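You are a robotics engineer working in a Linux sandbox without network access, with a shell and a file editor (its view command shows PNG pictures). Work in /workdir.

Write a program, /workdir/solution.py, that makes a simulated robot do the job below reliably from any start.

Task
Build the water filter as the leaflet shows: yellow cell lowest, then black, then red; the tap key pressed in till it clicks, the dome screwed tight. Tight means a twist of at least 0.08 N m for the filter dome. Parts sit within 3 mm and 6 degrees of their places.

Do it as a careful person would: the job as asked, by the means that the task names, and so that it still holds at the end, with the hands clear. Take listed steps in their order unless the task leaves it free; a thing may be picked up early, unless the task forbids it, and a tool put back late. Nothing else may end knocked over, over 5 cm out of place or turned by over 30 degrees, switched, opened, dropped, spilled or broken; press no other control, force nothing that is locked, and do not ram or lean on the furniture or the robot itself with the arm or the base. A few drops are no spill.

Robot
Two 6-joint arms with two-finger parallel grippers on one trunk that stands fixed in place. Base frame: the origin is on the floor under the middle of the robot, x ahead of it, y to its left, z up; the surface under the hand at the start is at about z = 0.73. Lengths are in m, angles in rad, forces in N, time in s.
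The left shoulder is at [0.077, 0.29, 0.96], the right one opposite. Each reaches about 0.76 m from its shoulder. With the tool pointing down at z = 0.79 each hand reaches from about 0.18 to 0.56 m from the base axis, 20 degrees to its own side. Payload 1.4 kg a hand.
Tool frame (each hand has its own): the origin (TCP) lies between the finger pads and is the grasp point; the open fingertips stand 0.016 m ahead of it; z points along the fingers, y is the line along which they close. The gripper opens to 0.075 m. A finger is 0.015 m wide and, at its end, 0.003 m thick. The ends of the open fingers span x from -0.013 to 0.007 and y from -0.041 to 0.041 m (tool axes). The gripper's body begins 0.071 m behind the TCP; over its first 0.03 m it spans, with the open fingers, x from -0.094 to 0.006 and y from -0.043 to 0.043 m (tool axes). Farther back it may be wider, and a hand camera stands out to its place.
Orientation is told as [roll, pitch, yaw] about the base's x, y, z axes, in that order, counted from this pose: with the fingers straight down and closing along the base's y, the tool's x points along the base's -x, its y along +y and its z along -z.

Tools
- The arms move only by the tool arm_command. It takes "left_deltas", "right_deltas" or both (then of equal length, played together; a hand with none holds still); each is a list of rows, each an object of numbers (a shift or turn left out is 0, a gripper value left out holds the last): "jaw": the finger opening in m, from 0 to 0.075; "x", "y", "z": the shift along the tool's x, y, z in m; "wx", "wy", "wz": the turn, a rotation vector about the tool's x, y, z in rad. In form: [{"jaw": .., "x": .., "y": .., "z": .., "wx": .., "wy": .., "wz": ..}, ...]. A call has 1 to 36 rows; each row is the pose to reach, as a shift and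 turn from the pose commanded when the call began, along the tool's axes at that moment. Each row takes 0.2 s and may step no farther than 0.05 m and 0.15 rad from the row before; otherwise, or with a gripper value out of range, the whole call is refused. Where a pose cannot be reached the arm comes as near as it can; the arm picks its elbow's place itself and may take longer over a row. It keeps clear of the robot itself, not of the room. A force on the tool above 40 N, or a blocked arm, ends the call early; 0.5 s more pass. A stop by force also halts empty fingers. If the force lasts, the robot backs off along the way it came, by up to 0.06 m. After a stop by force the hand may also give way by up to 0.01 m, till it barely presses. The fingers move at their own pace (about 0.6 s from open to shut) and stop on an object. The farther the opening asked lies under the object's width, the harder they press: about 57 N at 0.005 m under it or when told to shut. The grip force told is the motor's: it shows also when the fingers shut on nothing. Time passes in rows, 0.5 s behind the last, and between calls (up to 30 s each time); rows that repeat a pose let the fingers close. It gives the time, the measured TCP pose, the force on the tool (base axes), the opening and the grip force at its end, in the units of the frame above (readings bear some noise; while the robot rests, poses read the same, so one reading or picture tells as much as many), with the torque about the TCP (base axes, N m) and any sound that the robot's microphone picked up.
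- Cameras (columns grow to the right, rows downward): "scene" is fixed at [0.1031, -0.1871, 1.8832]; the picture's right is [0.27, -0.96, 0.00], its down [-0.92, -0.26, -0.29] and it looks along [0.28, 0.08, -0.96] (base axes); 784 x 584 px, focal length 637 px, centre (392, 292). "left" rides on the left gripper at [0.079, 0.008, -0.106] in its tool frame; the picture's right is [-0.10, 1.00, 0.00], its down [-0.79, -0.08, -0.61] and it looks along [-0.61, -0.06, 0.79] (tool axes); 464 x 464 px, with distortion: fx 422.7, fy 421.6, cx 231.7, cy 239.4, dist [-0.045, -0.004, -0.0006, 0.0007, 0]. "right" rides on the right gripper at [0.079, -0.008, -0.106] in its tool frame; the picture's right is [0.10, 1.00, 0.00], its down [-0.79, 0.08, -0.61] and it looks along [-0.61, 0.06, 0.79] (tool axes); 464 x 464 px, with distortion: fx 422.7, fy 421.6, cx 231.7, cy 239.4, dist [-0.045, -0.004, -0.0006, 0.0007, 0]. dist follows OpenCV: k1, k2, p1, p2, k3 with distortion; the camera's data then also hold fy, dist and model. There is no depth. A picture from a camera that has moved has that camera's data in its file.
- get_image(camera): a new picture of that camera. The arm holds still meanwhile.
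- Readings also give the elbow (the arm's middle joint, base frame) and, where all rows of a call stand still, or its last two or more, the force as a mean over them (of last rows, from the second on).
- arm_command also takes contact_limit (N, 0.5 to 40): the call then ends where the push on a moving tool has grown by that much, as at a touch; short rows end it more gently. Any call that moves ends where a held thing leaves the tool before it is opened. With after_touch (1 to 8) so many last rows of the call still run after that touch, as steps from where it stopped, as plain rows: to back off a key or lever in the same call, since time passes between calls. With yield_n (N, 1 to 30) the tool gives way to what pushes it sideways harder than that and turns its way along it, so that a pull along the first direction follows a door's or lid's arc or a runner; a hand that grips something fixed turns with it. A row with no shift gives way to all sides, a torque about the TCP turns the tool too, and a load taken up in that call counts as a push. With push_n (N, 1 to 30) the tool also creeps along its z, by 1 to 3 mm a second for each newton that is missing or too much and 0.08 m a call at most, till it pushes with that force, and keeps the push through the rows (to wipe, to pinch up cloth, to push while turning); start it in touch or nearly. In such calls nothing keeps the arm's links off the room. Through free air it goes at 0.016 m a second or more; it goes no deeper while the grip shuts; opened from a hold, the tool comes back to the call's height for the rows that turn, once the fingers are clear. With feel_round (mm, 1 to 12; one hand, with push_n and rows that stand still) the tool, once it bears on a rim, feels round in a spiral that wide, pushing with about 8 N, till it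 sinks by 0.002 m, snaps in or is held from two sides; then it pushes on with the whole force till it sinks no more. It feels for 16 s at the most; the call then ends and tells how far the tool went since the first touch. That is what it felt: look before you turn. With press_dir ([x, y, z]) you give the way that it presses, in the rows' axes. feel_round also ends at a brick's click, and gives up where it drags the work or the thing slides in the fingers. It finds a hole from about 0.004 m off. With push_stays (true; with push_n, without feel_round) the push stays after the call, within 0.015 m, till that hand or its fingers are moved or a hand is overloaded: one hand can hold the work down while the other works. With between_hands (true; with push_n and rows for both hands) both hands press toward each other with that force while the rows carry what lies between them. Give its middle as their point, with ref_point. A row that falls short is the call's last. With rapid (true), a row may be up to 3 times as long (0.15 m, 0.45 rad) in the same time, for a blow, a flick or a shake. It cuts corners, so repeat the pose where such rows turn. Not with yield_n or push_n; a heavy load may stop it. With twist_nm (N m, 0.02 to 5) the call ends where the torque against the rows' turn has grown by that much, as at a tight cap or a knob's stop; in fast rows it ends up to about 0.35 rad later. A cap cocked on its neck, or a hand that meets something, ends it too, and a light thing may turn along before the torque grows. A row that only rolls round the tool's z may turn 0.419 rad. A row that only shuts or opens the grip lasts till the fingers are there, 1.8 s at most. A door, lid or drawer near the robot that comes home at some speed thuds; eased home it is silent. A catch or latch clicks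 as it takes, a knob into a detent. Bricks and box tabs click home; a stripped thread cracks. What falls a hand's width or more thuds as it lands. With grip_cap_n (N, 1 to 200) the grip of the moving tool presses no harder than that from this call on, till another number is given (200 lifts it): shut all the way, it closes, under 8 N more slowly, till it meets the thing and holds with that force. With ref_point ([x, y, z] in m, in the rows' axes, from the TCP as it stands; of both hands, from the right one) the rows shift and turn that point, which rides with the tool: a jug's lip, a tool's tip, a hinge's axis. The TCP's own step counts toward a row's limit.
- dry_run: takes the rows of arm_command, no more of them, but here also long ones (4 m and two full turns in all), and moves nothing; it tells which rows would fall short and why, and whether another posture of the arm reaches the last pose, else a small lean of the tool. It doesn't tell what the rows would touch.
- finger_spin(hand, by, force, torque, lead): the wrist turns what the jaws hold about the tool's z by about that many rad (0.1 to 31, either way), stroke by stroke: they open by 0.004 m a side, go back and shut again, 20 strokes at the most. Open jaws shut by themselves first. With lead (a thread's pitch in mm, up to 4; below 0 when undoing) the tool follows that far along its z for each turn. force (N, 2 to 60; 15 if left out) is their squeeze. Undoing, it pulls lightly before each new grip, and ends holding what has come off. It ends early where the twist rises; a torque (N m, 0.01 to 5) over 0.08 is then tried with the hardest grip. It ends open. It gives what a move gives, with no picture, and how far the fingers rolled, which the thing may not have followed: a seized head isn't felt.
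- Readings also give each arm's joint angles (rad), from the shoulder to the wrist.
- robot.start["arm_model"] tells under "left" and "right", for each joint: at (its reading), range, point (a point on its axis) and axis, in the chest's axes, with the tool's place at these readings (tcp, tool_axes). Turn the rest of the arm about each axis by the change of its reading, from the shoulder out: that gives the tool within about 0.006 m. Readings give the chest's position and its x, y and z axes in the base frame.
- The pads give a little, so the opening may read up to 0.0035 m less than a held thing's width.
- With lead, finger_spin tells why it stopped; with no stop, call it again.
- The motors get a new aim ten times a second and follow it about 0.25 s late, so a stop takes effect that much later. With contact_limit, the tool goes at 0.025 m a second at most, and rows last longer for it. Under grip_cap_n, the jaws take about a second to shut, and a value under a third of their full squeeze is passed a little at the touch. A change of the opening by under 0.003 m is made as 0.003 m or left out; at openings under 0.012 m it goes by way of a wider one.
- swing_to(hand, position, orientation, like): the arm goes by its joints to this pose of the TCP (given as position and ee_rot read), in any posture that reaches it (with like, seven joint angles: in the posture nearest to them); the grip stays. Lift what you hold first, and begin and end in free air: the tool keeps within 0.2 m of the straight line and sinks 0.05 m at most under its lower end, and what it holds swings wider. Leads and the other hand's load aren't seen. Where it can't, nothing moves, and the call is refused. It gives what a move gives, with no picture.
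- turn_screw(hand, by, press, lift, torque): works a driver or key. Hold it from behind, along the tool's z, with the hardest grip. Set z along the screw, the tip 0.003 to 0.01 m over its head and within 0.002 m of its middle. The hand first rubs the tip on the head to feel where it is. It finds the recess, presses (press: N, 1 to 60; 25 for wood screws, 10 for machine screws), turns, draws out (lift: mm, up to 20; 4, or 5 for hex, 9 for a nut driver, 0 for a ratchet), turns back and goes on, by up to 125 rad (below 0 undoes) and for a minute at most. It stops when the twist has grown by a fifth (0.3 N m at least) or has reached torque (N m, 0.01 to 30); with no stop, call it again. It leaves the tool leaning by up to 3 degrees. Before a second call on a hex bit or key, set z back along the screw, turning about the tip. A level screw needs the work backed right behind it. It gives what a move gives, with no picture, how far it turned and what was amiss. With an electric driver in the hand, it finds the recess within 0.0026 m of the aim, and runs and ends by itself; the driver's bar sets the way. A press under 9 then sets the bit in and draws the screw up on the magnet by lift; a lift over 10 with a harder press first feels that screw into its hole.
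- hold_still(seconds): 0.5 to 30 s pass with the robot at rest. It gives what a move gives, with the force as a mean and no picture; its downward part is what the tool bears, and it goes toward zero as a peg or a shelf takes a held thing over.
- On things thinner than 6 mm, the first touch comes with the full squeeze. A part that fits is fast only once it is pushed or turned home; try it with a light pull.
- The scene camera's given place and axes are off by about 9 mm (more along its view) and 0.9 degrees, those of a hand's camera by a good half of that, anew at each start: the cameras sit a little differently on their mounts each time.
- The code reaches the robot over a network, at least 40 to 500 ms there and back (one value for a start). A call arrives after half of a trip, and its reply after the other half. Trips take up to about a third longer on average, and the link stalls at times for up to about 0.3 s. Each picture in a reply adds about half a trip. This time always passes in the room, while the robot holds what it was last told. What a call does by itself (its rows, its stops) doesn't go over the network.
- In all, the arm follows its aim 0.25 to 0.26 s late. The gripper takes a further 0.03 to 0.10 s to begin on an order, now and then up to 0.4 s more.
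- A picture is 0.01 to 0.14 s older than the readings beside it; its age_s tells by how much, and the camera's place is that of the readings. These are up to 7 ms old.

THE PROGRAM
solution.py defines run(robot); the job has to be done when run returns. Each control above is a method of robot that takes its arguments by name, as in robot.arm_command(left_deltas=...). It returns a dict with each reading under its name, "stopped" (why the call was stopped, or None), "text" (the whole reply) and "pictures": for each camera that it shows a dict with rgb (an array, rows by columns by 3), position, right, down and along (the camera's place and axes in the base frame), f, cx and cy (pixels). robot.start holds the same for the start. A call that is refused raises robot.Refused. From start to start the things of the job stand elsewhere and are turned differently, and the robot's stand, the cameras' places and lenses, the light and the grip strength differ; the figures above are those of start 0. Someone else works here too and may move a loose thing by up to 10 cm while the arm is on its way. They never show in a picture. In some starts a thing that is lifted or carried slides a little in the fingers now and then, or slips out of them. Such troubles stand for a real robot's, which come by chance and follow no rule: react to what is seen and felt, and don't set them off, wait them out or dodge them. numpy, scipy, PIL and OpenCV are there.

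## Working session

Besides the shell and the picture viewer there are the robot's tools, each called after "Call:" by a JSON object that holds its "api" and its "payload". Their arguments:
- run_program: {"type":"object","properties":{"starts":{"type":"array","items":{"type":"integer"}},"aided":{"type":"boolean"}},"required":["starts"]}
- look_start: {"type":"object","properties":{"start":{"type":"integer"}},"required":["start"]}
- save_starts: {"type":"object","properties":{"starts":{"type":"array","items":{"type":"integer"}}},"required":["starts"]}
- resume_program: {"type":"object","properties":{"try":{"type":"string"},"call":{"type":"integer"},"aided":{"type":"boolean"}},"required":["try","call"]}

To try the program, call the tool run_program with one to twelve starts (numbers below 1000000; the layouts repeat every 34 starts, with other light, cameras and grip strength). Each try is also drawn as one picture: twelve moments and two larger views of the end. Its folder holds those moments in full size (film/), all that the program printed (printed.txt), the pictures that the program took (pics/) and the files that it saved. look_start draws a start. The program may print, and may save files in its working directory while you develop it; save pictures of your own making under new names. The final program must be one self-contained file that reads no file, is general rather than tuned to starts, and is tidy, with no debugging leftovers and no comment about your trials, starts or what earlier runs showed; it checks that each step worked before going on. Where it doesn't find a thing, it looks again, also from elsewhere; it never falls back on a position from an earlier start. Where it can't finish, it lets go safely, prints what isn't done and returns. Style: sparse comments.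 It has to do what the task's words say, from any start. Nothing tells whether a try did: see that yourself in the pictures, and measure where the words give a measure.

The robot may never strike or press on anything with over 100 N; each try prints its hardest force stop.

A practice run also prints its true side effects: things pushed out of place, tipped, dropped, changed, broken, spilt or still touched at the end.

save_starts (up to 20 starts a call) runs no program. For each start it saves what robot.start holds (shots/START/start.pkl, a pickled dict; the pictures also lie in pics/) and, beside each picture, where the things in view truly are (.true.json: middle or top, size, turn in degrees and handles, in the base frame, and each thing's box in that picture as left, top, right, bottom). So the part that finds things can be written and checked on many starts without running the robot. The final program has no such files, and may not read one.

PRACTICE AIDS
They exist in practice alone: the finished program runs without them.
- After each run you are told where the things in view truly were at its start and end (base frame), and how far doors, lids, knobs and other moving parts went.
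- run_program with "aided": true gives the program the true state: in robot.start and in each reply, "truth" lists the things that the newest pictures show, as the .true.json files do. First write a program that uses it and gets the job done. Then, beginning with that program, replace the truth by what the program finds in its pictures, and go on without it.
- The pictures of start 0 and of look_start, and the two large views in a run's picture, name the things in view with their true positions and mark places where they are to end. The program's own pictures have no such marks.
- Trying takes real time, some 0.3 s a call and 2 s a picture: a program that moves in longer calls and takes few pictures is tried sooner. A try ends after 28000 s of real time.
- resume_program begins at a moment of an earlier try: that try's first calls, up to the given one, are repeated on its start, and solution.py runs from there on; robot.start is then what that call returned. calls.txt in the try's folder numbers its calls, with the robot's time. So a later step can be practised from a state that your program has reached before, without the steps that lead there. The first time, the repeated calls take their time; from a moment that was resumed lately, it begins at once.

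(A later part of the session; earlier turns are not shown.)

```bash
cd /workdir && cat dev/p2.py
```

```text
# ---------------------------------------------------------------- shapes

COLOURS = ("white", "glass", "blue", "yellow", "red", "black")


class Shape:
    """A part as upright tubes (colour, inner and outer radius, bottom, top, x, y) and its visible edges.

    rims are circles (radius, height, x), sides are cones (radius and height of both ends, x)
    whose outline shows, lines are chains of corners, and cap is a rounded top (radius, base, height).
    """

    def __init__(self, tubes, rims=(), sides=(), lines=(), cap=()):
        def table(rows, width):
            return np.array([list(row) + [0] * (width - len(row)) for row in rows], float).reshape(-1, width) * MM

        self.colours = np.array([COLOURS.index(tube[0]) for tube in tubes], int)
        self.tubes = table([tube[1:] for tube in tubes], 6)
        self.opaque = self.tubes[self.colours != COLOURS.index("glass")]
        self.rims, self.sides, self.cap = table(rims, 3), table(sides, 5), np.array(cap) * MM
        self.lines = [(a, b) for chain in lines for a, b in itertools.pairwise(np.array(chain) * MM)]
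        self.hull = np.array([[x + r * math.cos(a), y + r * math.sin(a), z] for _, r, low, high, x, y in self.tubes
                              for z in (low, high) for a in np.linspace(0, 2 * math.pi, 16 if r < 0.04 else 32, False)])
        self.hull = self.hull.reshape(-1, 3)
        self.corners = self.hull[np.unique(np.round(self.hull / 0.012), axis=0, return_index=True)[1]]
        self.height = self.tubes[:, 3].max(initial=0)
        self.radius = norm(self.hull[:, :2]).max(initial=0)
        self.girth = self.tubes[:, 1].max(initial=0)
        self.middle = Z * self.height / 2

    def edges(self, eye, spacing):
        """Points on the edges seen from eye, and the edges' directions there."""
        points, ways = [], []

        def line(a, b):
            n = int(np.clip(norm(np.cross(b - a, unit(a - eye))) / spacing, 1, 30))
            points.append(a + (b - a) * (np.arange(n)[:, None] + 0.5) / n)
            ways.append(np.tile(unit(b - a), (n, 1)))

        for r, z, x in self.rims:
            n = int(np.clip(2 * math.pi * r / spacing, 12, 110))
            c = np.exp(2j * math.pi * np.arange(n) / n)
            points.append(np.c_[x + r * c.real, r * c.imag, np.full(n, z)])
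            ways.append(np.c_[-c.imag, c.real, np.zeros(n)])
        for r0, z0, r1, z1, x in self.sides:
            level = complex(eye[0] - x, eye[1])
            cos = (r0 + (r1 - r0) * (eye[2] - z0) / (z1 - z0)) / (abs(level) + 1e-9)
            for sign in (-1, 1) if abs(cos) < 0.97 else ():
                c = level / abs(level) * complex(cos, sign * math.sqrt(1 - cos * cos))
                line(np.array([x + r0 * c.real, r0 * c.imag, z0]), np.array([x + r1 * c.real, r1 * c.imag, z1]))
        for a, b in self.lines:
            line(a, b)
        if len(self.cap):
            r, z, h = self.cap
            scale = np.array([r, r, h])
            e = (eye - Z * z) / scale
            c = np.exp(2j * math.pi * np.linspace(0, 1, int(np.clip(2 * math.pi * r / spacing, 12, 110)), False))
            u, v = turn_onto(Z, unit(e))[:, :2].T
            circle = e / (e @ e) + math.sqrt(max(1 - 1 / (e @ e), 0)) * (np.outer(c.real, u) + np.outer(c.imag, v))
            points.append((circle * scale + Z * z)[circle[:, 2] > 0])
            ways.append(unit(np.cross(e, circle) * scale)[circle[:, 2] > 0])
        return np.vstack(points), np.vstack(ways)

    def distance(self, points):
        inner, outer, low, high, x, y = self.tubes.T
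        r = np.hypot(points[..., :1] - x, points[..., 1:2] - y)
        across = np.maximum(r - outer, np.where(inner > 0, inner - r, -1))
        along = np.maximum(points[..., 2:] - high, low - points[..., 2:])
        return np.where((across > 0) & (along > 0), np.hypot(across, along), np.maximum(across, along)).min(-1)


def entries(tubes, eye, rays, shrink=0.0):
    """At which multiple of each ray it first enters each tube; infinite for a miss."""
    inner, outer, low, high, x, y = tubes.T
    dx, dy, dz = rays.T[..., None] + 1e-12
    flat = dx * dx + dy * dy
    nearest = ((x - eye[0]) * dx + (y - eye[1]) * dy) / flat
    passing = (x - eye[0]) ** 2 + (y - eye[1]) ** 2 - nearest * nearest * flat
    within = np.sqrt(np.maximum((outer - shrink) ** 2 - passing, 0) / flat)
    hollow = np.sqrt(np.maximum(np.where(inner > 0, inner + shrink, 0) ** 2 - passing, 0) / flat)
    a, b = (low + shrink - eye[2]) / dz, (high - shrink - eye[2]) / dz
    first = np.maximum(np.maximum(np.minimum(a, b), nearest - within), 0)
    first = np.where(abs(first - nearest) < hollow, nearest + hollow, first)
    return np.where(first < np.minimum(np.maximum(a, b), nearest + within), first, np.inf)


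def unhidden(points, eye, screens):
    """Which points show from eye past the screens, which are pairs of a shape and its pose."""
    ok = np.ones(len(points), bool)
    for shape, T in screens:
        ok &= entries(shape.opaque, (eye - T[:3, 3]) @ T[:3, :3], (points - eye) @ T[:3, :3], 0.3 * MM).min(1) > 1
    return ok


def cell(colour):
    return Shape([(colour, 0, 15, 0, 20), (colour, 0, 16.5, 1.5, 18.5)],
                 [(16.5, 1.25), (16.5, 18.5), (14.75, 19.9)], [(16.45, 2, 16.45, 18)])


def paddle(x):
    half = [(12.7, 20.2), (15.05, 35.8), (14.1, 38.6), (11.25, 39.8)]
    return [(x, -y, z) for y, z in half] + [(x, y, z) for y, z in half[::-1]]


CELLS = ("yellow", "black", "red")
SHAPES = {
    "tank": Shape(
        [("white", 0, 74, 0, 18), ("white", 0, 70, 18, 22), ("glass", 66.5, 70, 22, 125),
         ("white", 7.05, 12.1, 36, 57.5, -100), ("white", 0, 7, 36, 50, -82), ("white", 0, 7, 36, 50, -73)],
        [(74.2, 0.5), (74.2, 18), (70, 22), (28.1, 25.5), (70, 125), (66.5, 124.6),
         (7.05, 57.4, -100), (12.1, 57.7, -100), (12.1, 36.3, -100)],
        [(70, 25, 70, 122), (12.1, 38, 12.1, 55, -100)]),
    "key": Shape(
        [("blue", 0, 6.6, 0, 16), ("blue", 0, 10.5, 16, 20), ("blue", 0, 4, 30, 39, 0, -10.8),
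         ("blue", 0, 4, 30, 39, 0, 10.8)] + [("blue", 0, 4, 20, 40, 0, y) for y in (-8, -4, 0, 4, 8)],
        [(6.5, 0.5), (10.4, 16.05), (10.4, 20.1)], [(6.85, 1, 6.85, 15)], [paddle(-3.8), paddle(3.8)]),
    "case": Shape(
        [("white", 0, 27.3, 0, 21), ("white", 0, 7, 21, 47)],
        [(27.2, 20.7), (27.35, 1.3), (7.1, 45.9)], [(7, 23, 7, 44), (27.3, 3, 27.3, 19)]),
    "deck": Shape(
        [("white", 21, 66, 0, 8), ("white", 21, 75.2, 8, 12.8), ("white", 71.1, 75.2, 8, 20.5),
         ("white", 21, 25, 8, 26.5)],
        [(75.2, 20.7), (71.1, 19), (75.2, 8), (71.2, 12.8), (25, 12.9), (21, 26.1), (25, 26.4)]),
    "sleeve": Shape(
        [("white", 17.3, 24.6, 52.4, 65), ("glass", 17.3, 20.6, 0, 52.4)],
        [(24.5, 64.9), (24.5, 52.4), (17.2, 63.7), (20.75, 2.8)], [(20.45, 4, 20.45, 50), (24.5, 54, 24.5, 64)]),
    **{colour: cell(colour) for colour in CELLS},
    "dome": Shape(
        [("blue", 0, 29, 0, 20.7), ("white", 0, 29, 20.7, 38), ("white", 0, 26.3, 38, 46),
         ("white", 0, 19, 46, 53.5), ("white", 0, 10, 53.5, 57.6)],
        [(29, 0.3), (29.15, 21.3)], [(29, 2, 29, 21), (28.4, 24, 28.2, 36)], cap=(28.2, 37.2, 22)),
    "ring": Shape(
        [("glass", 66.5, 70, 0, 85), ("blue", 69.9, 70.3, 68, 77.7)],
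        [(69.8, 0), (66.6, 0.1), (70, 84.6), (66.7, 84.8), (70.2, 68), (70.2, 77.7)], [(70, 2, 70, 65)]),
    "lid": Shape(
        [("white", 0, 66, 0, 8), ("white", 0, 73.5, 8, 11.5), ("white", 0, 48, 11.5, 15), ("white", 0, 22, 15, 18.5),
         ("blue", 0, 11.3, 18.5, 28), ("blue", 0, 12.5, 28, 36), ("blue", 0, 10.5, 36, 39)],
        [(73.5, 11.5), (73.4, 7.5), (10.8, 18.5), (12.9, 35.6), (10, 38.7)], [(10.9, 20, 12.5, 34)]),
}
FINGER_OUTLINE = np.array([(-48.9, 2.2, -33.4), (-15.8, 0.1, 3.8), (-5.1, 0.2, 16.3), (5.5, 0.1, 16),
                           (6.2, 2.9, 15.6), (6.1, 7.7, -11.3), (6.9, 24.3, -53)])
FINGER_TIP = [*FINGER_OUTLINE[1:6], (6, 0, -11), (-29, 1, -11), (-24, 7, -11)]
FINGER_ROOT = [(6, 0, -11), (6, 7.7, -11), (-29, 1, -11), (-24, 7, -11), (7, 24.3, -53), (7, 24, -71), (7, 2, -71),
               (-80, 3, -68), (-70, 22, -68)]
RACK = np.array([(10, y, z) for y in (-70, 70) for z in (-67, -90)]) * MM


def on_fingers(corners, opening):
    """Corners of one finger, in millimetres from its pad, on both fingers in the tool's frame."""
    return [(np.array(corners) + Y * opening / MM / 2) * [1, side, 1] for side in (-1, 1)]


# ---------------------------------------------------------------- pictures

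def ramp(value, nothing, full):
    return np.clip((value - nothing) / (full - nothing), 0, 1)


def sample(image, pixels):
    pixels = pixels.astype(np.float32)
    return cv2.remap(image, pixels[..., 0], pixels[..., 1], cv2.INTER_LINEAR)


class Match:
    """Where a shape was found in a picture, how well it fits, and what that says about its pose."""

    def __init__(self, T, edges=0.0, colour=0.0, shown=0.0, evidence=None, doubt=None):
        self.pose, self.edges, self.colour, self.shown = T, edges, colour, shown
        self.evidence, self.doubt = evidence, doubt
        self.quality = (edges + colour) / 2


class Shot:
    """A picture prepared for finding shapes in it, taken by a camera with the pose self.camera."""

    PAD, BINS = 170, 8

    def __init__(self, picture, camera):
        self.camera = camera
        self.focal = np.array([picture["f"], picture.get("fy", picture["f"])])
        self.centre = np.array([picture["cx"], picture["cy"]])
        self.dist = picture.get("dist", np.zeros(5))
        rgb = cv2.GaussianBlur(picture["rgb"].astype(np.float32), (0, 0), 0.8)
        self.size = np.array(rgb.shape[1::-1])
        self.masked = np.zeros(rgb.shape[:2], np.uint8)
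        self.screens = []
        light = cv2.GaussianBlur(rgb.mean(2), (0, 0), 2)[..., None] + 12
        mixed = rgb @ np.array([[0.33, 0.33, 0.33], [0.9, 0, -0.9], [-0.45, 0.9, -0.45]], np.float32).T
        self.slope = [cv2.Sobel(mixed, -1, 1 - i, i) / 8 / light for i in (0, 1)]
        self.tones = np.log(cv2.GaussianBlur(rgb, (0, 0), 0.6) + 3)
        r, g, b = np.moveaxis(self.tones, 2, 0)
        warm, level = r - b, g - np.percentile(g, 80)
        plain = ramp(warm, -0.65, -0.4) * ramp(r - g, 0.6, 0.4)
        self.colours = np.array([
            plain * ramp(warm - 0.15 * level, 0.42, 0.22) * ramp(level, -1.0, -0.6),
            plain * ramp(warm, 0.4, 0.15) * ramp(level, -1.3, -0.9),
            ramp(warm, -0.3, -0.6),
            ramp(g - b, 0.42, 0.65) * ramp(r - g, 0.5, 0.35),
            ramp(r - g, 0.45, 0.7),
            plain * ramp(warm, 0.55, 0.25) * ramp(level, -0.35, -0.75)], np.float32)
        self.cache = {}

    def pixels(self, points):
        local = (points - self.camera[:3, 3]) @ self.camera[:3, :3]
        x, y = np.moveaxis(local[..., :2] / np.maximum(local[..., 2:], 0.005), -1, 0)
        k1, k2, p1, p2 = self.dist[:4]
        r2 = np.minimum(x * x + y * y, 2)
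        radial = 1 + k1 * r2 + k2 * r2 * r2
        bent = [x * radial + 2 * p1 * x * y + p2 * (r2 + 2 * x * x), y * radial + p1 * (r2 + 2 * y * y) + 2 * p2 * x * y]
        return np.stack(bent, -1) * self.focal + self.centre

    def depth(self, points):
        return (points - self.camera[:3, 3]) @ self.camera[:3, 2]

    def in_picture(self, pixels, border=3):
        return ((pixels > border) & (pixels < self.size - 1 - border)).all(-1)

    def unmasked(self, pixels):
        ok = self.in_picture(pixels)
        ok[ok] = self.masked[pixels[ok, 1].astype(int), pixels[ok, 0].astype(int)] == 0
        return ok

    def mask(self, points, margin):
        outline = cv2.convexHull(np.clip(self.pixels(points), -3000, 3000).astype(np.int32))
        cv2.fillConvexPoly(self.masked, outline, 1)
        cv2.polylines(self.masked, [outline], True, 1, 2 * margin)
        self.cache.clear()

    def mask_balls(self, centres, radii):
        for pixel, depth, radius in zip(self.pixels(centres), self.depth(centres), radii):
            if depth > radius and self.in_picture(pixel, -300):
                cv2.circle(self.masked, pixel.astype(int).tolist(), int(radius * self.focal[0] / depth) + 2, 1, -1)
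        self.cache.clear()

    def mask_fingers(self, tool, opening, own=True):
        for piece in (FINGER_TIP, FINGER_ROOT):
            for corners in on_fingers(piece, opening):
                self.mask(apply(tool, corners * MM), 4)
        if own:
            self.mask(apply(tool, RACK), 4)

    def mask_edges(self, shape, T):
        _, pixels, _, ok = self.outline(shape, T)
        for pixel in pixels[ok & self.in_picture(pixels)]:
            cv2.circle(self.masked, pixel.round().astype(int).tolist(), 3, 1, -1)
        self.cache.clear()

    def unscreened(self, points, own):
        """Which points no other part hides."""
        return (self.depth(points) > 0.02) & unhidden(points, self.camera[:3, 3], [s for s in self.screens if s[0] is not own])

    def outline(self, shape, T):
        """The shape's edge points that should show, with their pixels and the edges' normals."""
        eye = (self.camera[:3, 3] - T[:3, 3]) @ T[:3, :3]
        spacing = norm(eye - shape.middle) / self.focal[0] * (3 if self.focal[0] > 500 else 5)
        points, ways = shape.edges(eye, spacing)
        free = entries(shape.opaque, eye, points - eye, 0.7 * MM).min(1, initial=np.inf) > 1
        points, ways = apply(T, points[free]), ways[free] @ T[:3, :3].T
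        pixels = self.pixels(points)
        along = unit(self.pixels(points + 1e-4 * ways) - pixels)
        return points, pixels, np.c_[-along[:, 1], along[:, 0]], self.unscreened(points, shape)

    def in_view(self, shape, T):
        """The share of the shape's edges that should show."""
        _, pixels, _, ok = self.outline(shape, T)
        return (ok & self.unmasked(pixels)).mean()

    def patches(self, shape, T):
        """Pixels on and just around the shape, the colour to look at there, and its weight for or against."""
        eye = (self.camera[:3, 3] - T[:3, 3]) @ T[:3, :3]
        ahead = unit(shape.middle - eye)
        across = turn_onto(Z, ahead)[:, :2]
        flat = ((shape.hull - eye) @ across) / np.maximum((shape.hull - eye) @ ahead, 0.02)[:, None]
        low, high, n = flat.min(0), flat.max(0), 22
        grid = np.stack(np.meshgrid(*np.linspace(low - 0.12 * (high - low), high + 0.12 * (high - low), n).T), -1)
        rays = ahead + grid.reshape(-1, 2) @ across.T
        hits = entries(shape.tubes, eye, rays)
        hit = np.isfinite(hits.min(1))
        colour = np.where(hit, shape.colours[(hits + (shape.colours == COLOURS.index("glass"))).argmin(1)], -1)
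        points = apply(T, eye + rays * np.where(hit, hits.min(1), norm(shape.middle - eye))[:, None])
        pixels, colours, weights = [], [], []
        at, ok = self.pixels(points), self.unscreened(points, shape)
        for c in np.unique(colour[hit]):
            inside = colour == c
            near = cv2.dilate(inside.reshape(n, n).astype(np.uint8), np.ones((5, 5))).ravel() > 0
            around = near & ~hit if c < 2 else near & ~inside
            for chosen, weight in ((inside, 1.0), (around, -0.5 if c < 2 else -1.0)):
                pixels.append(at[chosen & ok])
                colours.append(np.full((chosen & ok).sum(), c))
                weights.append(np.full((chosen & ok).sum(), weight * (0.5 if c == 1 else 1) / max(chosen.sum(), 4)))
        weights = np.concatenate(weights)
        return np.vstack(pixels), np.concatenate(colours), weights / (abs(weights).sum() + 1e-9)

    def maps(self, slack):
        """For each edge direction and colour, how much speaks for it within slack pixels."""
        if slack not in self.cache:
            gx, gy = self.slope
            xx, yy, xy = (gx * gx).sum(2), (gy * gy).sum(2), (gx * gy).sum(2)
            strength, angle = np.sqrt(xx + yy), np.arctan2(2 * xy, xx - yy)
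            kernel = cv2.getStructuringElement(cv2.MORPH_ELLIPSE, (2 * slack - 1,) * 2)
            edges = [
                cv2.GaussianBlur(cv2.dilate(ramp(strength * ramp(np.cos(angle - 2 * math.pi * i / self.BINS), 0.2, 0.85),
                                                 0.012, 0.05), kernel), (0, 0), 0.5 * slack)
                for i in range(self.BINS)]
            layers = itertools.chain((edges[i] - 0.5 * edges[i - self.BINS // 2] - 0.25 for i in range(self.BINS)),
                                     (cv2.GaussianBlur(colour, (0, 0), 0.6 * slack) - 0.5 for colour in self.colours))
            self.cache[slack] = np.array([np.pad((127 * layer).round().astype(np.int8) * (self.masked == 0), self.PAD)
                                          for layer in layers])
        return self.cache[slack]

    def slide(self, shape, T, reach, slack):
        """The best shift of the shape's image within reach pixels, and its score."""
        _, pixels, normals, ok = self.outline(shape, T)
        bins = np.round(np.arctan2(normals[ok, 1], normals[ok, 0]) * self.BINS / math.pi).astype(int) % self.BINS
        pixels, weights = pixels[ok], np.full(len(bins), 1 / max(len(ok), 1))
        if len(shape.tubes):
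            at, colours, votes = self.patches(shape, T)
            pixels, bins, weights = np.vstack([pixels, at]), np.r_[bins, colours + self.BINS], np.r_[weights, votes]
        step = max(1, round(0.7 * slack))
        reach = math.ceil(min(reach, 76) / step) * step
        shifts = np.arange(-reach, reach + 1, step)
        maps, total = self.maps(slack), np.zeros((len(shifts),) * 2, np.float32)
        ok = self.in_picture(pixels, -80)
        for (u, v), c, w in zip(np.round(pixels[ok]).astype(int) + self.PAD, bins[ok], weights[ok].astype(np.float32)):
            total += w * maps[c, v - reach:v + reach + 1:step, u - reach:u + reach + 1:step]
        row, column = np.unravel_index(total.argmax(), total.shape)
        return np.array([shifts[column], shifts[row]]), total[row, column]

    def sensitivity(self, points, normals, origin):
        """How far each point's image moves along its normal for a small shift and turn about origin."""
        local = (points - self.camera[:3, 3]) @ self.camera[:3, :3]
        g = np.c_[normals, -(normals * local[:, :2]).sum(1) / local[:, 2]] * self.focal[0] / local[:, 2:]
        g = g @ self.camera[:3, :3].T
        return np.c_[g, np.cross(points - origin, g)]

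    def image_doubt(self, shape, T, doubt):
        J = self.sensitivity(np.tile(apply(T, shape.middle), (2, 1)), np.eye(2), T[:3, 3])
        return J, J @ doubt @ J.T + 0.01 * np.eye(2)

    def moved_by(self, shape, T, shift, doubt):
        """The likeliest pose at which the shape's image lies shifted by so many pixels."""
        goal = self.pixels(apply(T, shape.middle)) + shift
        for _ in range(3):
            J, spread = self.image_doubt(shape, T, doubt)
            T = nudged(T, doubt @ J.T @ np.linalg.solve(spread, goal - self.pixels(apply(T, shape.middle))))
        return T

    def nearest_edges(self, pixels, normals, reach):
        """For each point, how far along its normal the likeliest edge lies, and how distinct it is."""
        offsets = np.arange(-reach - 1, reach + 1.1, 0.5)
        gx, gy = (sample(s, pixels[:, None] + offsets[:, None] * normals[:, None]) for s in self.slope)
        nx, ny = normals.T[..., None, None]
        edge = np.maximum(norm(gx * nx + gy * ny) - norm(gx * ny - gy * nx), 0)
        peaks = (edge[:, 1:-1] >= edge[:, :-2]) & (edge[:, 1:-1] > edge[:, 2:])
        appeal = peaks * np.sqrt(edge[:, 1:-1]) * np.exp(-0.7 * (offsets[1:-1] / reach) ** 2)
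        i, j = np.arange(len(pixels)), appeal.argmax(1) + 1
        a, b, c = edge[i, j - 1], edge[i, j], edge[i, j + 1]
        fine = np.clip(0.25 * (a - c) / (a - 2 * b + c - 1e-9), -0.25, 0.25)
        return offsets[j] + fine, ramp(b, 0.008, 0.04) * (appeal.max(1) > 0)

    def polish(self, shape, T, expected, doubt, reaches=(3, 2, 2)):
        """Fits the shape's edges, beginning at the pose T."""
        prior = np.linalg.inv(doubt + 1e-10 * np.eye(6))
        for reach in reaches:
            points, pixels, normals, ok = self.outline(shape, T)
            ok &= self.unmasked(pixels)
            if ok.sum() < 10:
                return Match(T)
            miss, distinct = self.nearest_edges(pixels[ok], normals[ok], reach)
            J = self.sensitivity(points[ok], normals[ok], T[:3, 3])
            step, astray = np.zeros(6), gap(T, expected)
            for scale in (reach, reach / 2, reach / 3, max(reach / 4, 0.5)):
                w = distinct / (1 + ((miss - J @ step) / scale) ** 2) * min(6, 300 / ok.sum())
                H = J.T @ (J * w[:, None])
                step = np.linalg.solve(H + prior, J.T @ (w * miss) - prior @ astray)
            T, miss = nudged(T, step), miss - J @ step
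        edges = colour = (distinct * ramp(abs(miss), 1.8, 0.8)).mean()
        if len(shape.tubes):
            at, colours, votes = self.patches(shape, T)
            seen = self.unmasked(at)
            found = self.colours[colours[seen], at[seen, 1].round().astype(int), at[seen, 0].round().astype(int)]
            colour = votes[seen] @ found / (votes[seen].clip(0).sum() + 1e-3)
        evidence = np.linalg.qr(np.c_[J, -miss] * np.sqrt(w)[:, None], mode="r")[:6]
        return Match(T, edges, colour, ok.mean(), evidence, np.linalg.inv(H + prior))

    def changes(self, before, shape):
        """The places that have taken on one of the shape's colours since an earlier shot of the same camera."""
        change = self.tones - before.tones
        changed = (abs(change - np.median(change, (0, 1))).max(2) > 0.2) & (self.masked + before.masked == 0)
        heat, places = cv2.GaussianBlur(changed * self.colours[shape.colours].max(0), (0, 0), 5), []
        while heat.max() > 0.12 and len(places) < 12:
            pixel = cv2.minMaxLoc(heat)[3]
            cv2.circle(heat, pixel, 40, 0, -1)
            ray = self.camera[:3, :3] @ np.r_[(pixel - self.centre) / self.focal, 1]
            places.append(self.camera[:3, 3] + ray * (BOARD + 0.02 - self.camera[2, 3]) / ray[2])
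        return places

    def shows(self, colour, pixel, reach, size):
        (u0, v0), (u1, v1) = np.maximum([pixel - reach - size, pixel + reach + size], 0).astype(int)
        return self.colours[colour, v0:v1, u0:u1].sum() > 0.2 * size * size

    def find(self, shape, guesses, doubt, keep=3, allowed=lambda T, leniency: True):
        """The best fit of the shape near any of the guessed poses, each as uncertain as doubt."""
        tried = []
        for T in guesses:
            middle = apply(T, shape.middle)
            if self.depth(middle) < 0.05:
                continue
            size = max(shape.radius, 0.01) * self.focal[0] / self.depth(middle)
            reach = 3 * math.sqrt(np.linalg.eigvalsh(self.image_doubt(shape, T, doubt)[1])[1]) + 2
            if not self.in_picture(self.pixels(middle), -min(reach + size / 2, 110)):
                continue
            if len(set(shape.colours)) == 1 and not self.shows(shape.colours[0], self.pixels(middle), reach, size):
                continue
            slack = 1 if size < 25 or self.focal[0] > 500 or reach < 6 else 2 if size < 50 or reach < 15 else 4
            tried.append((*self.slide(shape, T, reach, slack), slack, T))
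        matches = [Match(None)]
        for shift, _, slack, expected in sorted(tried, key=lambda t: -t[1]):
            T = self.moved_by(shape, expected, shift, doubt)
            if not allowed(T, 0.012):
                continue
            T = self.moved_by(shape, T, self.slide(shape, T, 3 * slack, slack)[0], doubt)
            match = self.polish(shape, T, expected, doubt, (2 * slack + 1, slack + 2, 3, 2, 2))
            matches.append(match if allowed(match.pose, 0.007) else Match(None))
            if len(matches) > keep:
                break
        return max(matches, key=lambda m: m.quality * min(1, 0.4 + m.shown))
```

```bash
cd /workdir && cat dev/p4.py dev/p5.py
```

```text
# ---------------------------------------------------------------- moving the arms

JOINTS = [0, 1, 3, 4, 5, 6]


def between(A, B, stride, swing):
    """Poses on the straight way from A to B, without A."""
    d = gap(B, A)
    n = max(1, math.ceil(norm(d[:3]) / stride), math.ceil(norm(d[3:]) / swing))
    return [nudged(A, d * i / n) for i in range(1, n + 1)]


class Arm(Linkage):
    """Drives one arm's soft joints to true poses, making up for their friction."""

    STIFFNESS = np.array([80, 80, 80, 12, 12, 12])
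    FRICTION = np.array([5, 9, 6, 7, 7, 6]) * 1e-3
    FINE = np.array([0.6, 0.6, 0.6, 1.2, 1.2, 2]) * 1e-3

    def __init__(self, robot, side):
        super().__init__(side)
        self.robot = robot
        self.q, self.way, self.drive, self.offset = None, np.zeros(6), np.zeros(6), np.zeros(3)
        self.held, self.grip, self.jaw, self.other, self.heard = None, 0, WIDE, None, ""
        self.read(robot.start)
        self.command = self.nominal(self.q)

    def read(self, reply):
        q = np.array(reply[self.side + "_joint angles"])[JOINTS]
        if self.q is not None:
            self.way = np.clip(self.way + (q - self.q) / 0.003, -1, 1)
        self.q, self.opening, self.twist = q, reply[self.side + "_grip_width"], reply[self.side + "_ft_torque"][2]

    @property
    def pose(self):
        return self.tool(self.q, self.way)

    def jacobian(self, q):
        links = self.links(q)
        P, A = self.joint_lines(links)
        return np.vstack([np.cross(A, (links[5] @ self.rest)[:3, 3] - P).T, A.T])

    def send(self, commands, **options):
        """Plays joint commands, a row each. Tells why the arm stopped short, if it did."""
        poses = []
        for T in self.nominal(np.clip(commands, self.LOW, self.HIGH)):
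            poses += between(poses[-1] if poses else self.command, T, 0.048, 0.145)
        while poses:
            batch, poses = poses[:36], poses[36:]
            steps = [gap(inverse(self.command) @ T, np.eye(4)).tolist() for T in batch]
            rows = [dict(zip(("x", "y", "z", "wx", "wy", "wz"), step), jaw=self.jaw) for step in steps]
            try:
                reply = self.robot.arm_command(**{self.side + "_deltas": rows}, **options)
            except self.robot.Refused as refusal:
                raise Failed(f"a move was refused ({refusal})") from refusal
            self.read(reply)
            self.other.read(reply)
            self.heard += reply["text"]
            stopped = reply["stopped"] or "out of reach" in reply["text"]
            self.command = self.nominal(self.q) if stopped else batch[-1]
            if stopped:
                self.drive[:] = 0
            for arm in (self, self.other):
                if arm.held and (arm.opening < arm.grip / 2 or arm is self and "left the tool" in reply["text"]):
                    lost, arm.held = arm.held, None
                    raise Dropped(lost.name, (arm.pose @ lost.pose)[:3, 3])
            if stopped:
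                return stopped
        return None

    def follow(self, postures, push=np.zeros(6), **options):
        """Moves the joints through the postures, pressing with a force and torque (or one for each posture)."""
        commands, mark = [], self.q.copy()
        for q, load in zip(postures, np.broadcast_to(push, (len(postures), 6))):
            turned = abs(q - mark) > self.FINE
            self.drive = np.where(turned, np.sign(q - mark), self.drive)
            mark = np.where(turned, q, mark)
            commands.append(q + self.drive * self.FRICTION + self.jacobian(q).T @ load / self.STIFFNESS)
        return self.send(commands, **options)

    def line(self, *poses, stride=0.02, swing=0.1):
        """Postures on the straight ways from the present pose through the given ones."""
        corners = [self.pose] + [shifted(T, self.offset) for T in poses]
        postures = [self.solve(T, -0.01) for A, B in itertools.pairwise(corners) for T in between(A, B, stride, swing)]
        if any(q is None for q in postures):
            raise Unreachable
        return postures

    def glide(self, *poses, stride=0.02):
        if self.follow(self.line(*poses, stride=stride)):
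            raise Failed("the arm met something")

    def settle(self, T, back=Z, within=1.2 * MM):
        """Brings the free tool to T, with fresh run-ups from the direction back where one move isn't exact enough."""
        self.glide(shifted(T, 0.008 * back), shifted(T, 0.002 * back), T, stride=0.008)
        for leniency in (1, 1.1, 1.3, 1.6, 2):
            miss = gap(T, self.pose)[:3]
            if norm(miss) < within * leniency:
                break
            self.offset = np.clip(self.offset + 0.45 * miss, -0.006, 0.006)
            self.glide(*(shifted(T, away * back) for away in (0.01, 0.01, 0.002, 0)), stride=0.005)

    def set_jaw(self, opening, rows=3, **options):
        self.jaw = float(np.clip(opening, 0, WIDE))
        return self.send([self.q] * rows, **options)


class Body:
    """Balls that cover an arm, for keeping it clear of things."""

    LINKS = [(1, 0.08, 1.06, 0.04), (1, 0.08, 1.15, 0.04), (1, 0.08, 1.224, 0.05), (2, 0.13, 1.284, 0.045),
             (2, 0.2, 1.284, 0.035), (2, 0.26, 1.284, 0.035), (2, 0.325, 1.284, 0.043), (3, 0.365, 1.265, 0.04),
             (3, 0.385, 1.21, 0.04), (4, 0.325, 1.21, 0.042), (5, 0.325, 1.165, 0.036)]
    WRIST = 9
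    HAND = [(x, y, -87, 17) for x in (-79, -56, -33, -10) for y in (-36, -12, 12, 36)] + \
           [(x, 0, -122, 11) for x in (0, 20, 40, 60)] + [(86, 0, -115, 20)]
    FINGER = [(4.5, 1.4, 14.8, 1.5), (-4, 1.4, 14.8, 1.5), (4, 2.2, 8, 2.2), (-9, 2.2, 8, 2.2), (3.5, 2.8, 0, 2.8),
              (-16, 2.8, 0, 2.8), (2.5, 3.8, -11, 3.8), (-11, 3.8, -11, 3.8), (-24, 3.8, -11, 3.8)] + \
             [(6 - r - share * width, r + 0.5, z, r) for z, r, width in ((-22, 6, 33), (-35, 8.5, 40), (-50, 11.5, 48), (-64, 12, 74))
              for share in (0, 0.5, 1)]

    def __init__(self, arm, opening, held=None):
        self.arm = arm
        links = np.array(self.LINKS)
        self.link, self.on_link = links[:, 0].astype(int), np.c_[links[:, 1], np.full(len(links), 0.3 * arm.sign), links[:, 2]]
        finger = np.array(self.FINGER)
        balls = [np.array(self.HAND) * MM] + [np.c_[c, finger[:, 3]] * MM for c in on_fingers(finger[:, :3], opening)]
        if held:
            balls.append(np.c_[apply(held.pose, held.shape.corners), np.full(len(held.shape.corners), 2 * MM)])
        self.on_tool = np.vstack(balls)[:, :3]
        self.radii = np.r_[links[:, 3], np.vstack(balls)[:, 3]]
        self.tips = np.r_[np.zeros(len(links), bool), self.on_tool[:, 2] > -0.04]

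    def centres(self, postures):
        arm = self.arm
        links = arm.shoulder() @ arm.links(postures + arm.slip(arm.weight(postures[len(postures) // 2]), 0))
        carriers, tool = links[:, self.link], links[:, 5] @ arm.rest
        on_link = (carriers[..., :3, :3] @ self.on_link[..., None])[..., 0] + carriers[..., :3, 3]
        return np.concatenate([on_link, self.on_tool @ tool[:, :3, :3].transpose(0, 2, 1) + tool[:, None, :3, 3]], 1)


class Room:
    """What one arm has to keep clear of: the furniture, the parts and the other arm.

    The fingertips need only a fifth of the margin from the parts named in snug, and then from the board.
    A wary arm also stays higher than the parts whose places aren't known.
    """

    def __init__(self, world, arm, opening=None, held=None, ignore=(), snug=(), alone=False, wary=False):
        self.arm, self.body = arm, Body(arm, max(arm.opening, arm.jaw) if opening is None else opening, held)
        self.things = [thing for thing in world.things.values() if thing.name not in ignore]
        self.middle, self.snug = world.middle, snug
        known = [*world.things, *(a.held.name for a in world.arms if a.held)]
        self.level = BOARD + wary * max([shape.height for name, shape in SHAPES.items() if name not in known], default=0)
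        other = Body(arm.other, arm.other.opening, arm.other.held)
        self.others = None if alone else (other.centres(arm.other.q[None])[0], other.radii)

    def clearance(self, postures):
        centres, radii = self.body.centres(np.array(postures)), self.body.radii
        radii, slack = (np.broadcast_to(a, centres.shape[:2]) for a in (radii, 1 + 4 * self.body.tips * bool(self.snug)))
        x, y, z = np.moveaxis(centres, -1, 0)
        ahead, aside = x - self.middle[0], y - self.middle[1]
        board = np.maximum.reduce([z - self.level, abs(aside) - 0.432, abs(ahead + 0.02) - 0.182])
        back_lip = np.maximum.reduce([abs(ahead - 0.154) - 0.008, z - 0.755, abs(aside) - 0.432])
        leaflet = np.maximum((0.16 + (z - TABLE) * 0.45 - ahead) * 0.9, aside + 0.08)
        towel = np.maximum(aside + 0.6, z - 0.82)
        own_stand = np.maximum(x - 0.19, z - 0.9)
        own_trunk = np.maximum(x - 0.1, abs(y) - 0.15)
        free = np.minimum((np.minimum.reduce([z - TABLE, board, back_lip, leaflet]) - radii) * slack,
                          np.minimum.reduce([towel, own_stand, own_trunk, 0.485 - aside, 0.32 - ahead]) - radii)
        for thing in self.things:
            near = norm(centres - thing.middle) < thing.shape.radius + thing.shape.height / 2 + radii + 0.03
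            apart = thing.shape.distance(apply(inverse(thing.pose), centres[near])) - radii[near]
            free[near] = np.minimum(free[near], apart * (slack[near] if thing.name in self.snug else 1))
        wrist_over_shoulder = norm(centres[:, Body.WRIST, :2] - self.arm.pivots[0, :2]) - 0.06
        free = np.minimum(free.min(1), wrist_over_shoulder)
        if self.others is not None:
            points, sizes = self.others
            close = norm(np.clip(points, centres.min((0, 1)), centres.max((0, 1))) - points) < 0.13
            if close.any():
                apart = cdist(centres.reshape(-1, 3), points[close]) - sizes[close]
                free = np.minimum(free, (apart.min(1).reshape(len(free), -1) - radii).min(1) - 0.012)
        return free

    def route(self, goal, margin, rng):
        """A short chain of postures to the goal that keeps the margin, or as much of it as its ends do."""
        lengths = np.array([0.4, 0.45, 0.35, 0.2, 0.2, 0.08])
        nodes = np.array([self.arm.q, goal])
        ends = np.minimum(self.clearance(nodes) - 1.5 * MM, margin)

        def passable(a, b):
            q = np.linspace(a, b, 2 + int(norm((b - a) * lengths) / 0.008))
            needed = np.minimum((ends + 0.2 * norm((q[:, None] - nodes[:2]) * lengths)).min(1), margin)
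            return (self.clearance(q[::3]) >= needed[::3]).all() and (self.clearance(q) >= needed).all()

        if passable(*nodes):
            return list(nodes)
        for T in map(self.arm.tool, nodes):
            ways_out = [self.arm.solve(shifted(T, unit(way) * length))
                        for way in (Z, -T[:3, 2], Z - X, 0.3 * Z - X) for length in (0.03, 0.07, 0.13)]
            nodes = np.vstack([nodes, *(q for q in ways_out if q is not None)])
        cost, checked, seeds = np.zeros((0, 0)), set(), nodes
        for spread in (0.15, 0.25, 0.15, 0.35, 0.25, 0.5, 0.7):
            a, b = seeds[rng.integers(len(seeds), size=(2, 70))]
            more = a + rng.uniform(0, 0.6, (70, 1)) * (b - a) + rng.normal(size=(70, 6)) * spread * [0.6, 1, 1, 1, 0.6, 0.6]
            more = np.clip(more + [0, -0.6 * spread, 0, 0, 0, 0], self.arm.LOW + 0.1, self.arm.HIGH - 0.1)
            nodes = np.vstack([nodes, more[self.clearance(more) > margin]])
            before, cost = cost, cdist(nodes * lengths, nodes * lengths) ** (1 + spread) + 0.02
            cost[:len(before), :len(before)] *= before > 0
            for _ in range(120):
                towards_goal = dijkstra(cost, indices=1, return_predecessors=True)[1]
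                chain = [0]
                while towards_goal[chain[-1]] >= 0:
                    chain.append(towards_goal[chain[-1]])
                if chain[-1] != 1:
                    break
                for i, j in itertools.pairwise(chain):
                    if (i, j) not in checked and not passable(nodes[i], nodes[j]):
                        cost[i, j] = cost[j, i] = 0
                        break
                    checked.add((i, j))
                else:
                    return list(nodes[chain])
        if margin > 0.008:
            return self.route(goal, margin / 2, rng)
        raise Failed("no free way for the arm")


def paced(arm, chain):
    """Postures along a chain, a row apart, that ease off towards its end."""
    fine = np.vstack([np.linspace(a, b, 25)[1:] for a, b in itertools.pairwise(chain)])
    fine = np.vstack([chain[0], fine])
    T = arm.nominal(fine)
    turned = Rotation.from_matrix(T[1:, :3, :3] @ T[:-1, :3, :3].transpose(0, 2, 1)).magnitude()
    rows = np.maximum.reduce([norm(np.diff(T[:, :3, 3], axis=0)) / 0.04, turned / 0.13, abs(np.diff(fine, axis=0)).max(1) / 0.16])
    along = np.r_[0, np.cumsum(rows)]
    marks = np.linspace(0, along[-1], math.ceil(along[-1]) + 1)
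    marks = np.r_[marks[1:-1], along[-1] - min(0.25, along[-1] / 4), along[-1]]
    return list(np.array([np.interp(marks, along, column) for column in fine.T]).T)


# ---------------------------------------------------------------- looking and reaching

class Rig:
    """Both arms and their cameras, with what is known of the room."""

    def __init__(self, robot):
        self.robot, self.rng = robot, np.random.default_rng(0)
        self.left, self.right = self.arms = [Arm(robot, side) for side in ("left", "right")]
        self.left.other, self.right.other = self.right, self.left
        scene = robot.start["pictures"]["scene"]
        u, _, v = np.linalg.svd(np.c_[scene["right"], scene["down"], scene["along"]])
        self.world = World(self.arms, pose(scene["position"], u @ v))
        self.things = self.world.things
        self.margin, self.whim, self.built = 0.03, 0, []
        self.let_go_at = self.first_shot = None
        self.parking = {arm: self.out_of_view(arm) for arm in self.arms}

    def out_of_view(self, arm):
        """A posture on the arm's own side in which it hides little of the work top from the scene camera."""
        ready = np.array([0, -0.15, 1.85, 1.35, math.pi / 2, 0])
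        postures = ready + self.rng.uniform([-0.9, -0.9, -0.8, -0.8, 0, 0], [0.1, 0.2, 0.9, 0.1, 0, 0], (500, 6))
        room = self.room(arm, alone=True)
        x, _, z = room.body.centres(postures)[:, Body.WRIST].T
        postures = postures[(room.clearance(postures) > 0.04) & (x > 0.15) & (abs(z - 1.29) < 0.15)]
        eye = self.world.scene[:3, 3]
        rays = unit(np.array(list(itertools.product(np.arange(0.26, 0.68, 0.05), np.arange(-0.44, 0.5, 0.05), [0.77]))) - eye)
        balls = room.body.centres(postures) - eye
        hidden = ((balls ** 2).sum(2)[..., None] - (balls @ rays.T) ** 2 < (room.body.radii[:, None] + 0.02) ** 2).any(1)
        return postures[np.argmin(hidden.mean(1) + 0.025 * norm(postures - ready))]

    def room(self, arm, **options):
        return Room(self.world, arm, **{"held": arm.held, **options})

    def travel(self, arm, goal, **options):
        """Takes a free way to a posture. Fingers that are to open wait with it while they are near something."""
        if goal is None:
            raise Unreachable
        room = self.room(arm, **options)
        postures = paced(arm, room.route(goal, self.margin, self.rng))
        legs = [(arm.jaw, postures)]
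        if arm.jaw > arm.opening + 3 * MM and (cramped := (room.clearance([arm.q, *postures]) > 0.01).argmax()):
            legs = [(arm.opening, postures[:cramped]), (arm.jaw, postures[cramped:] + [goal] * 2)]
        for jaw, leg in legs:
            arm.jaw = jaw
            if arm.follow(leg):
                raise Failed("the arm was stopped on its way")
        arm.offset = np.zeros(3)

    def park(self, arm):
        if abs(self.parking[arm] - arm.q).max() > 0.1:
            self.travel(arm, self.parking[arm], wary=True)

    def snap(self, arm=None):
        """A new picture from an arm's camera or the scene camera, with the fingers masked."""
        name = arm.side if arm else "scene"
        picture = self.robot.get_image(camera=name)["pictures"][name]
        view = View(arm, arm.q.copy(), arm.way.copy()) if arm else View()
        shot = Shot(picture, self.world.camera(view)[0])
        if arm:
            if arm.opening > 0.06 and not arm.held and self.world.finger_sightings(arm) < 4:
                self.world.see_fingers(shot, view, arm.opening)
            shot.mask_fingers(shot.camera @ inverse(arm.mount()), arm.opening)
        for other in self.arms:
            if other is not arm:
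                body = Body(other, other.opening)
                shot.mask_balls(body.centres(other.q[None])[0][~body.tips], body.radii[~body.tips])
                if shot.depth(other.pose[:3, 3]) > 0.1:
                    shot.mask_fingers(other.pose, other.opening, own=False)
        return shot, view

    def observe(self, arm=None, skip=()):
        shot, view = self.snap(arm)
        return shot, view, self.world.recognise_all(shot, view, skip)

    def view(self, arm, point, distances, liking, count=500, margin=0.02):
        """Moves a free hand to the best-liked posture from which its camera sees the point beside the fingertips."""
        sight = unit(arm.camera_rest[:3, :3] @ [0, -0.2, 1])
        azimuth = math.atan2(point[1] - 0.3 * arm.sign, point[0] - 0.06)
        arm.jaw, options = WIDE, []
        for _ in range(count):
            R = aim(azimuth + self.rng.uniform(-1.5, 1.5), self.rng.uniform(-0.6, 0.8)) @ turn(X * self.rng.uniform(-0.3, 0.3))
            T = pose(point - R @ (arm.camera_rest[:3, 3] + sight * self.rng.uniform(*distances)), R)
            if (q := arm.solve(T, 0.15)) is not None:
                options.append((liking(q, apply(T, arm.camera_rest[:3, 3])) - 0.3 * norm(q - arm.q), q))
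        if options:
            free = self.room(arm, wary=True).clearance([q for _, q in options]) > max(self.margin + 0.005, margin)
            options = sorted(itertools.compress(options, free), key=lambda option: -option[0])
        for _, q in options[:12:4]:
            with contextlib.suppress(Failed):
                return self.travel(arm, q, wary=True)
        raise Failed("no place to look from")

    def survey(self):
        """Finds the parts, and calibrates each arm by seeing them from several postures."""
        for arm in self.arms:
            self.park(arm)
        self.world.discover(*self.snap())
        for arm in self.arms:
            visited = []

            def novelty(q, eye):
                return min([norm((q - other) * [0.5, 0.5, 0.5, 1, 1, 1]) for other in visited], default=0)

            for offset in (0.3, 0.33, 0.18, 0.18, 0.02, 0.02, 0.0):
                shot, view, _ = self.observe(arm)
                self.world.discover(shot, view)
                visited.append(arm.q)
                point = np.r_[self.world.middle + [-0.04, offset * arm.sign], 0.78]
                with contextlib.suppress(Failed):
                    self.view(arm, point, (0.25, 0.38), novelty, 300)
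            self.observe(arm)
            self.park(arm)
        self.margin = 0.015
        for name in SHAPES:
            if name not in self.things or not self.things[name].close_looks:
                if not self.locate(name) and name == "tank":
                    raise Missing(name)

    def review(self):
        """Checks in a scene picture that the loose parts are where they were, and finds those that aren't."""
        for arm in self.arms:
            self.park(arm)
        shot, view, matches = self.observe()
        lost = {name: self.things.pop(name) for name, thing in list(self.things.items())
                if name not in [*matches, "tank", *self.built] and shot.in_view(thing.shape, thing.pose) > 0.5}
        self.world.discover(shot, view)
        for name, thing in lost.items():
            thing.close_looks = 0
            self.things.setdefault(name, thing)
        return shot, view, matches

    def look_at(self, point, unlike=None, steep=0.8):
        """Brings a free hand's camera close to a point, if need be so that it sees it along another line of sight."""
        screens = [(t.shape, t.pose) for t in self.things.values() if norm(t.middle - point) > 0.01]
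        around = point + 0.018 * np.array([X, -X, Y, -Y]) + 0.005 * Z

        def liking(q, eye):
            sight = unit(point - eye)
            return (4 * min(-sight[2] - steep, 0) + 5 * unhidden(around, eye, screens).mean()
                    + (0 if unlike is None else 4 * min(norm(sight - unlike), 0.7)))

        free = sorted((arm for arm in self.arms if not arm.held), key=lambda arm: -arm.sign * point[1])
        for distances, arm in itertools.product(((0.19, 0.28), (0.28, 0.42)), free):
            with contextlib.suppress(Failed):
                self.park(arm.other)
                self.view(arm, point, distances, liking)
                return arm
        raise Failed("no place to look from")

    def watch(self, arm, point):
        """Brings the free arm's camera to where it sees a point from the side, past the other arm."""
        body = Body(arm.other, arm.other.opening)
        balls = body.centres(arm.other.q[None])[0][~body.tips]

        def liking(q, eye):
            past = (cdist(np.linspace(eye, point, 12), balls) - body.radii[~body.tips]).min()
            return 40 * min(past, 0.05) - 3 * abs(unit(eye - point)[2] - 0.45)

        self.view(arm, point, (0.26, 0.34), liking, 900, 0.045)

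    def inspect(self, name, place):
        """Looks closely for a part around a place, however it lies, till a look from another side bears it out."""
        self.things.pop(name, None)
        sight = None
        for _ in range(4):
            shot, view, matches = self.observe(self.look_at(place, sight))
            seen = matches.get(name)
            if seen and seen.edges > 0.75:
                return True
            rival, anyhow = self.world.search(shot, view, name, place)
            if seen and seen.quality > rival.quality - 0.04:
                return True
            if convincing(rival):
                self.world.adopt(shot, view, name, rival, anyhow)
                place = self.things[name].middle
            elif name not in self.things:
                break
            sight = unit(place - shot.camera[:3, 3])
        self.things.pop(name, None)
        return False

    def locate(self, name, hint=None):
        """A loose part as seen from close by; looks wider and wider while it isn't found."""
        shot, _, _ = self.review()
        self.first_shot = self.first_shot or shot
        if name in self.things and self.things[name].close_looks:
            return self.things[name]
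        places = [self.things[name].middle] if name in self.things else []
        for place in shot.changes(self.first_shot, SHAPES[name]):
            if self.world.on_top(place) and all(norm(place - other) > 0.06 for other in places):
                places.append(place)
        centre = np.r_[(self.world.middle if hint is None else hint)[:2], BOARD]
        grid = [np.r_[self.world.middle + [ahead, aside], BOARD]
                for ahead in (-0.14, 0.02, 0.16) for aside in (-0.46, -0.3, -0.14, 0, 0.16, 0.32)]
        for place in [*places[:3], centre, *sorted(grid, key=lambda spot: norm(spot - centre))]:
            with contextlib.suppress(Failed):
                if self.inspect(name, place):
                    return self.things[name]
        return None
```

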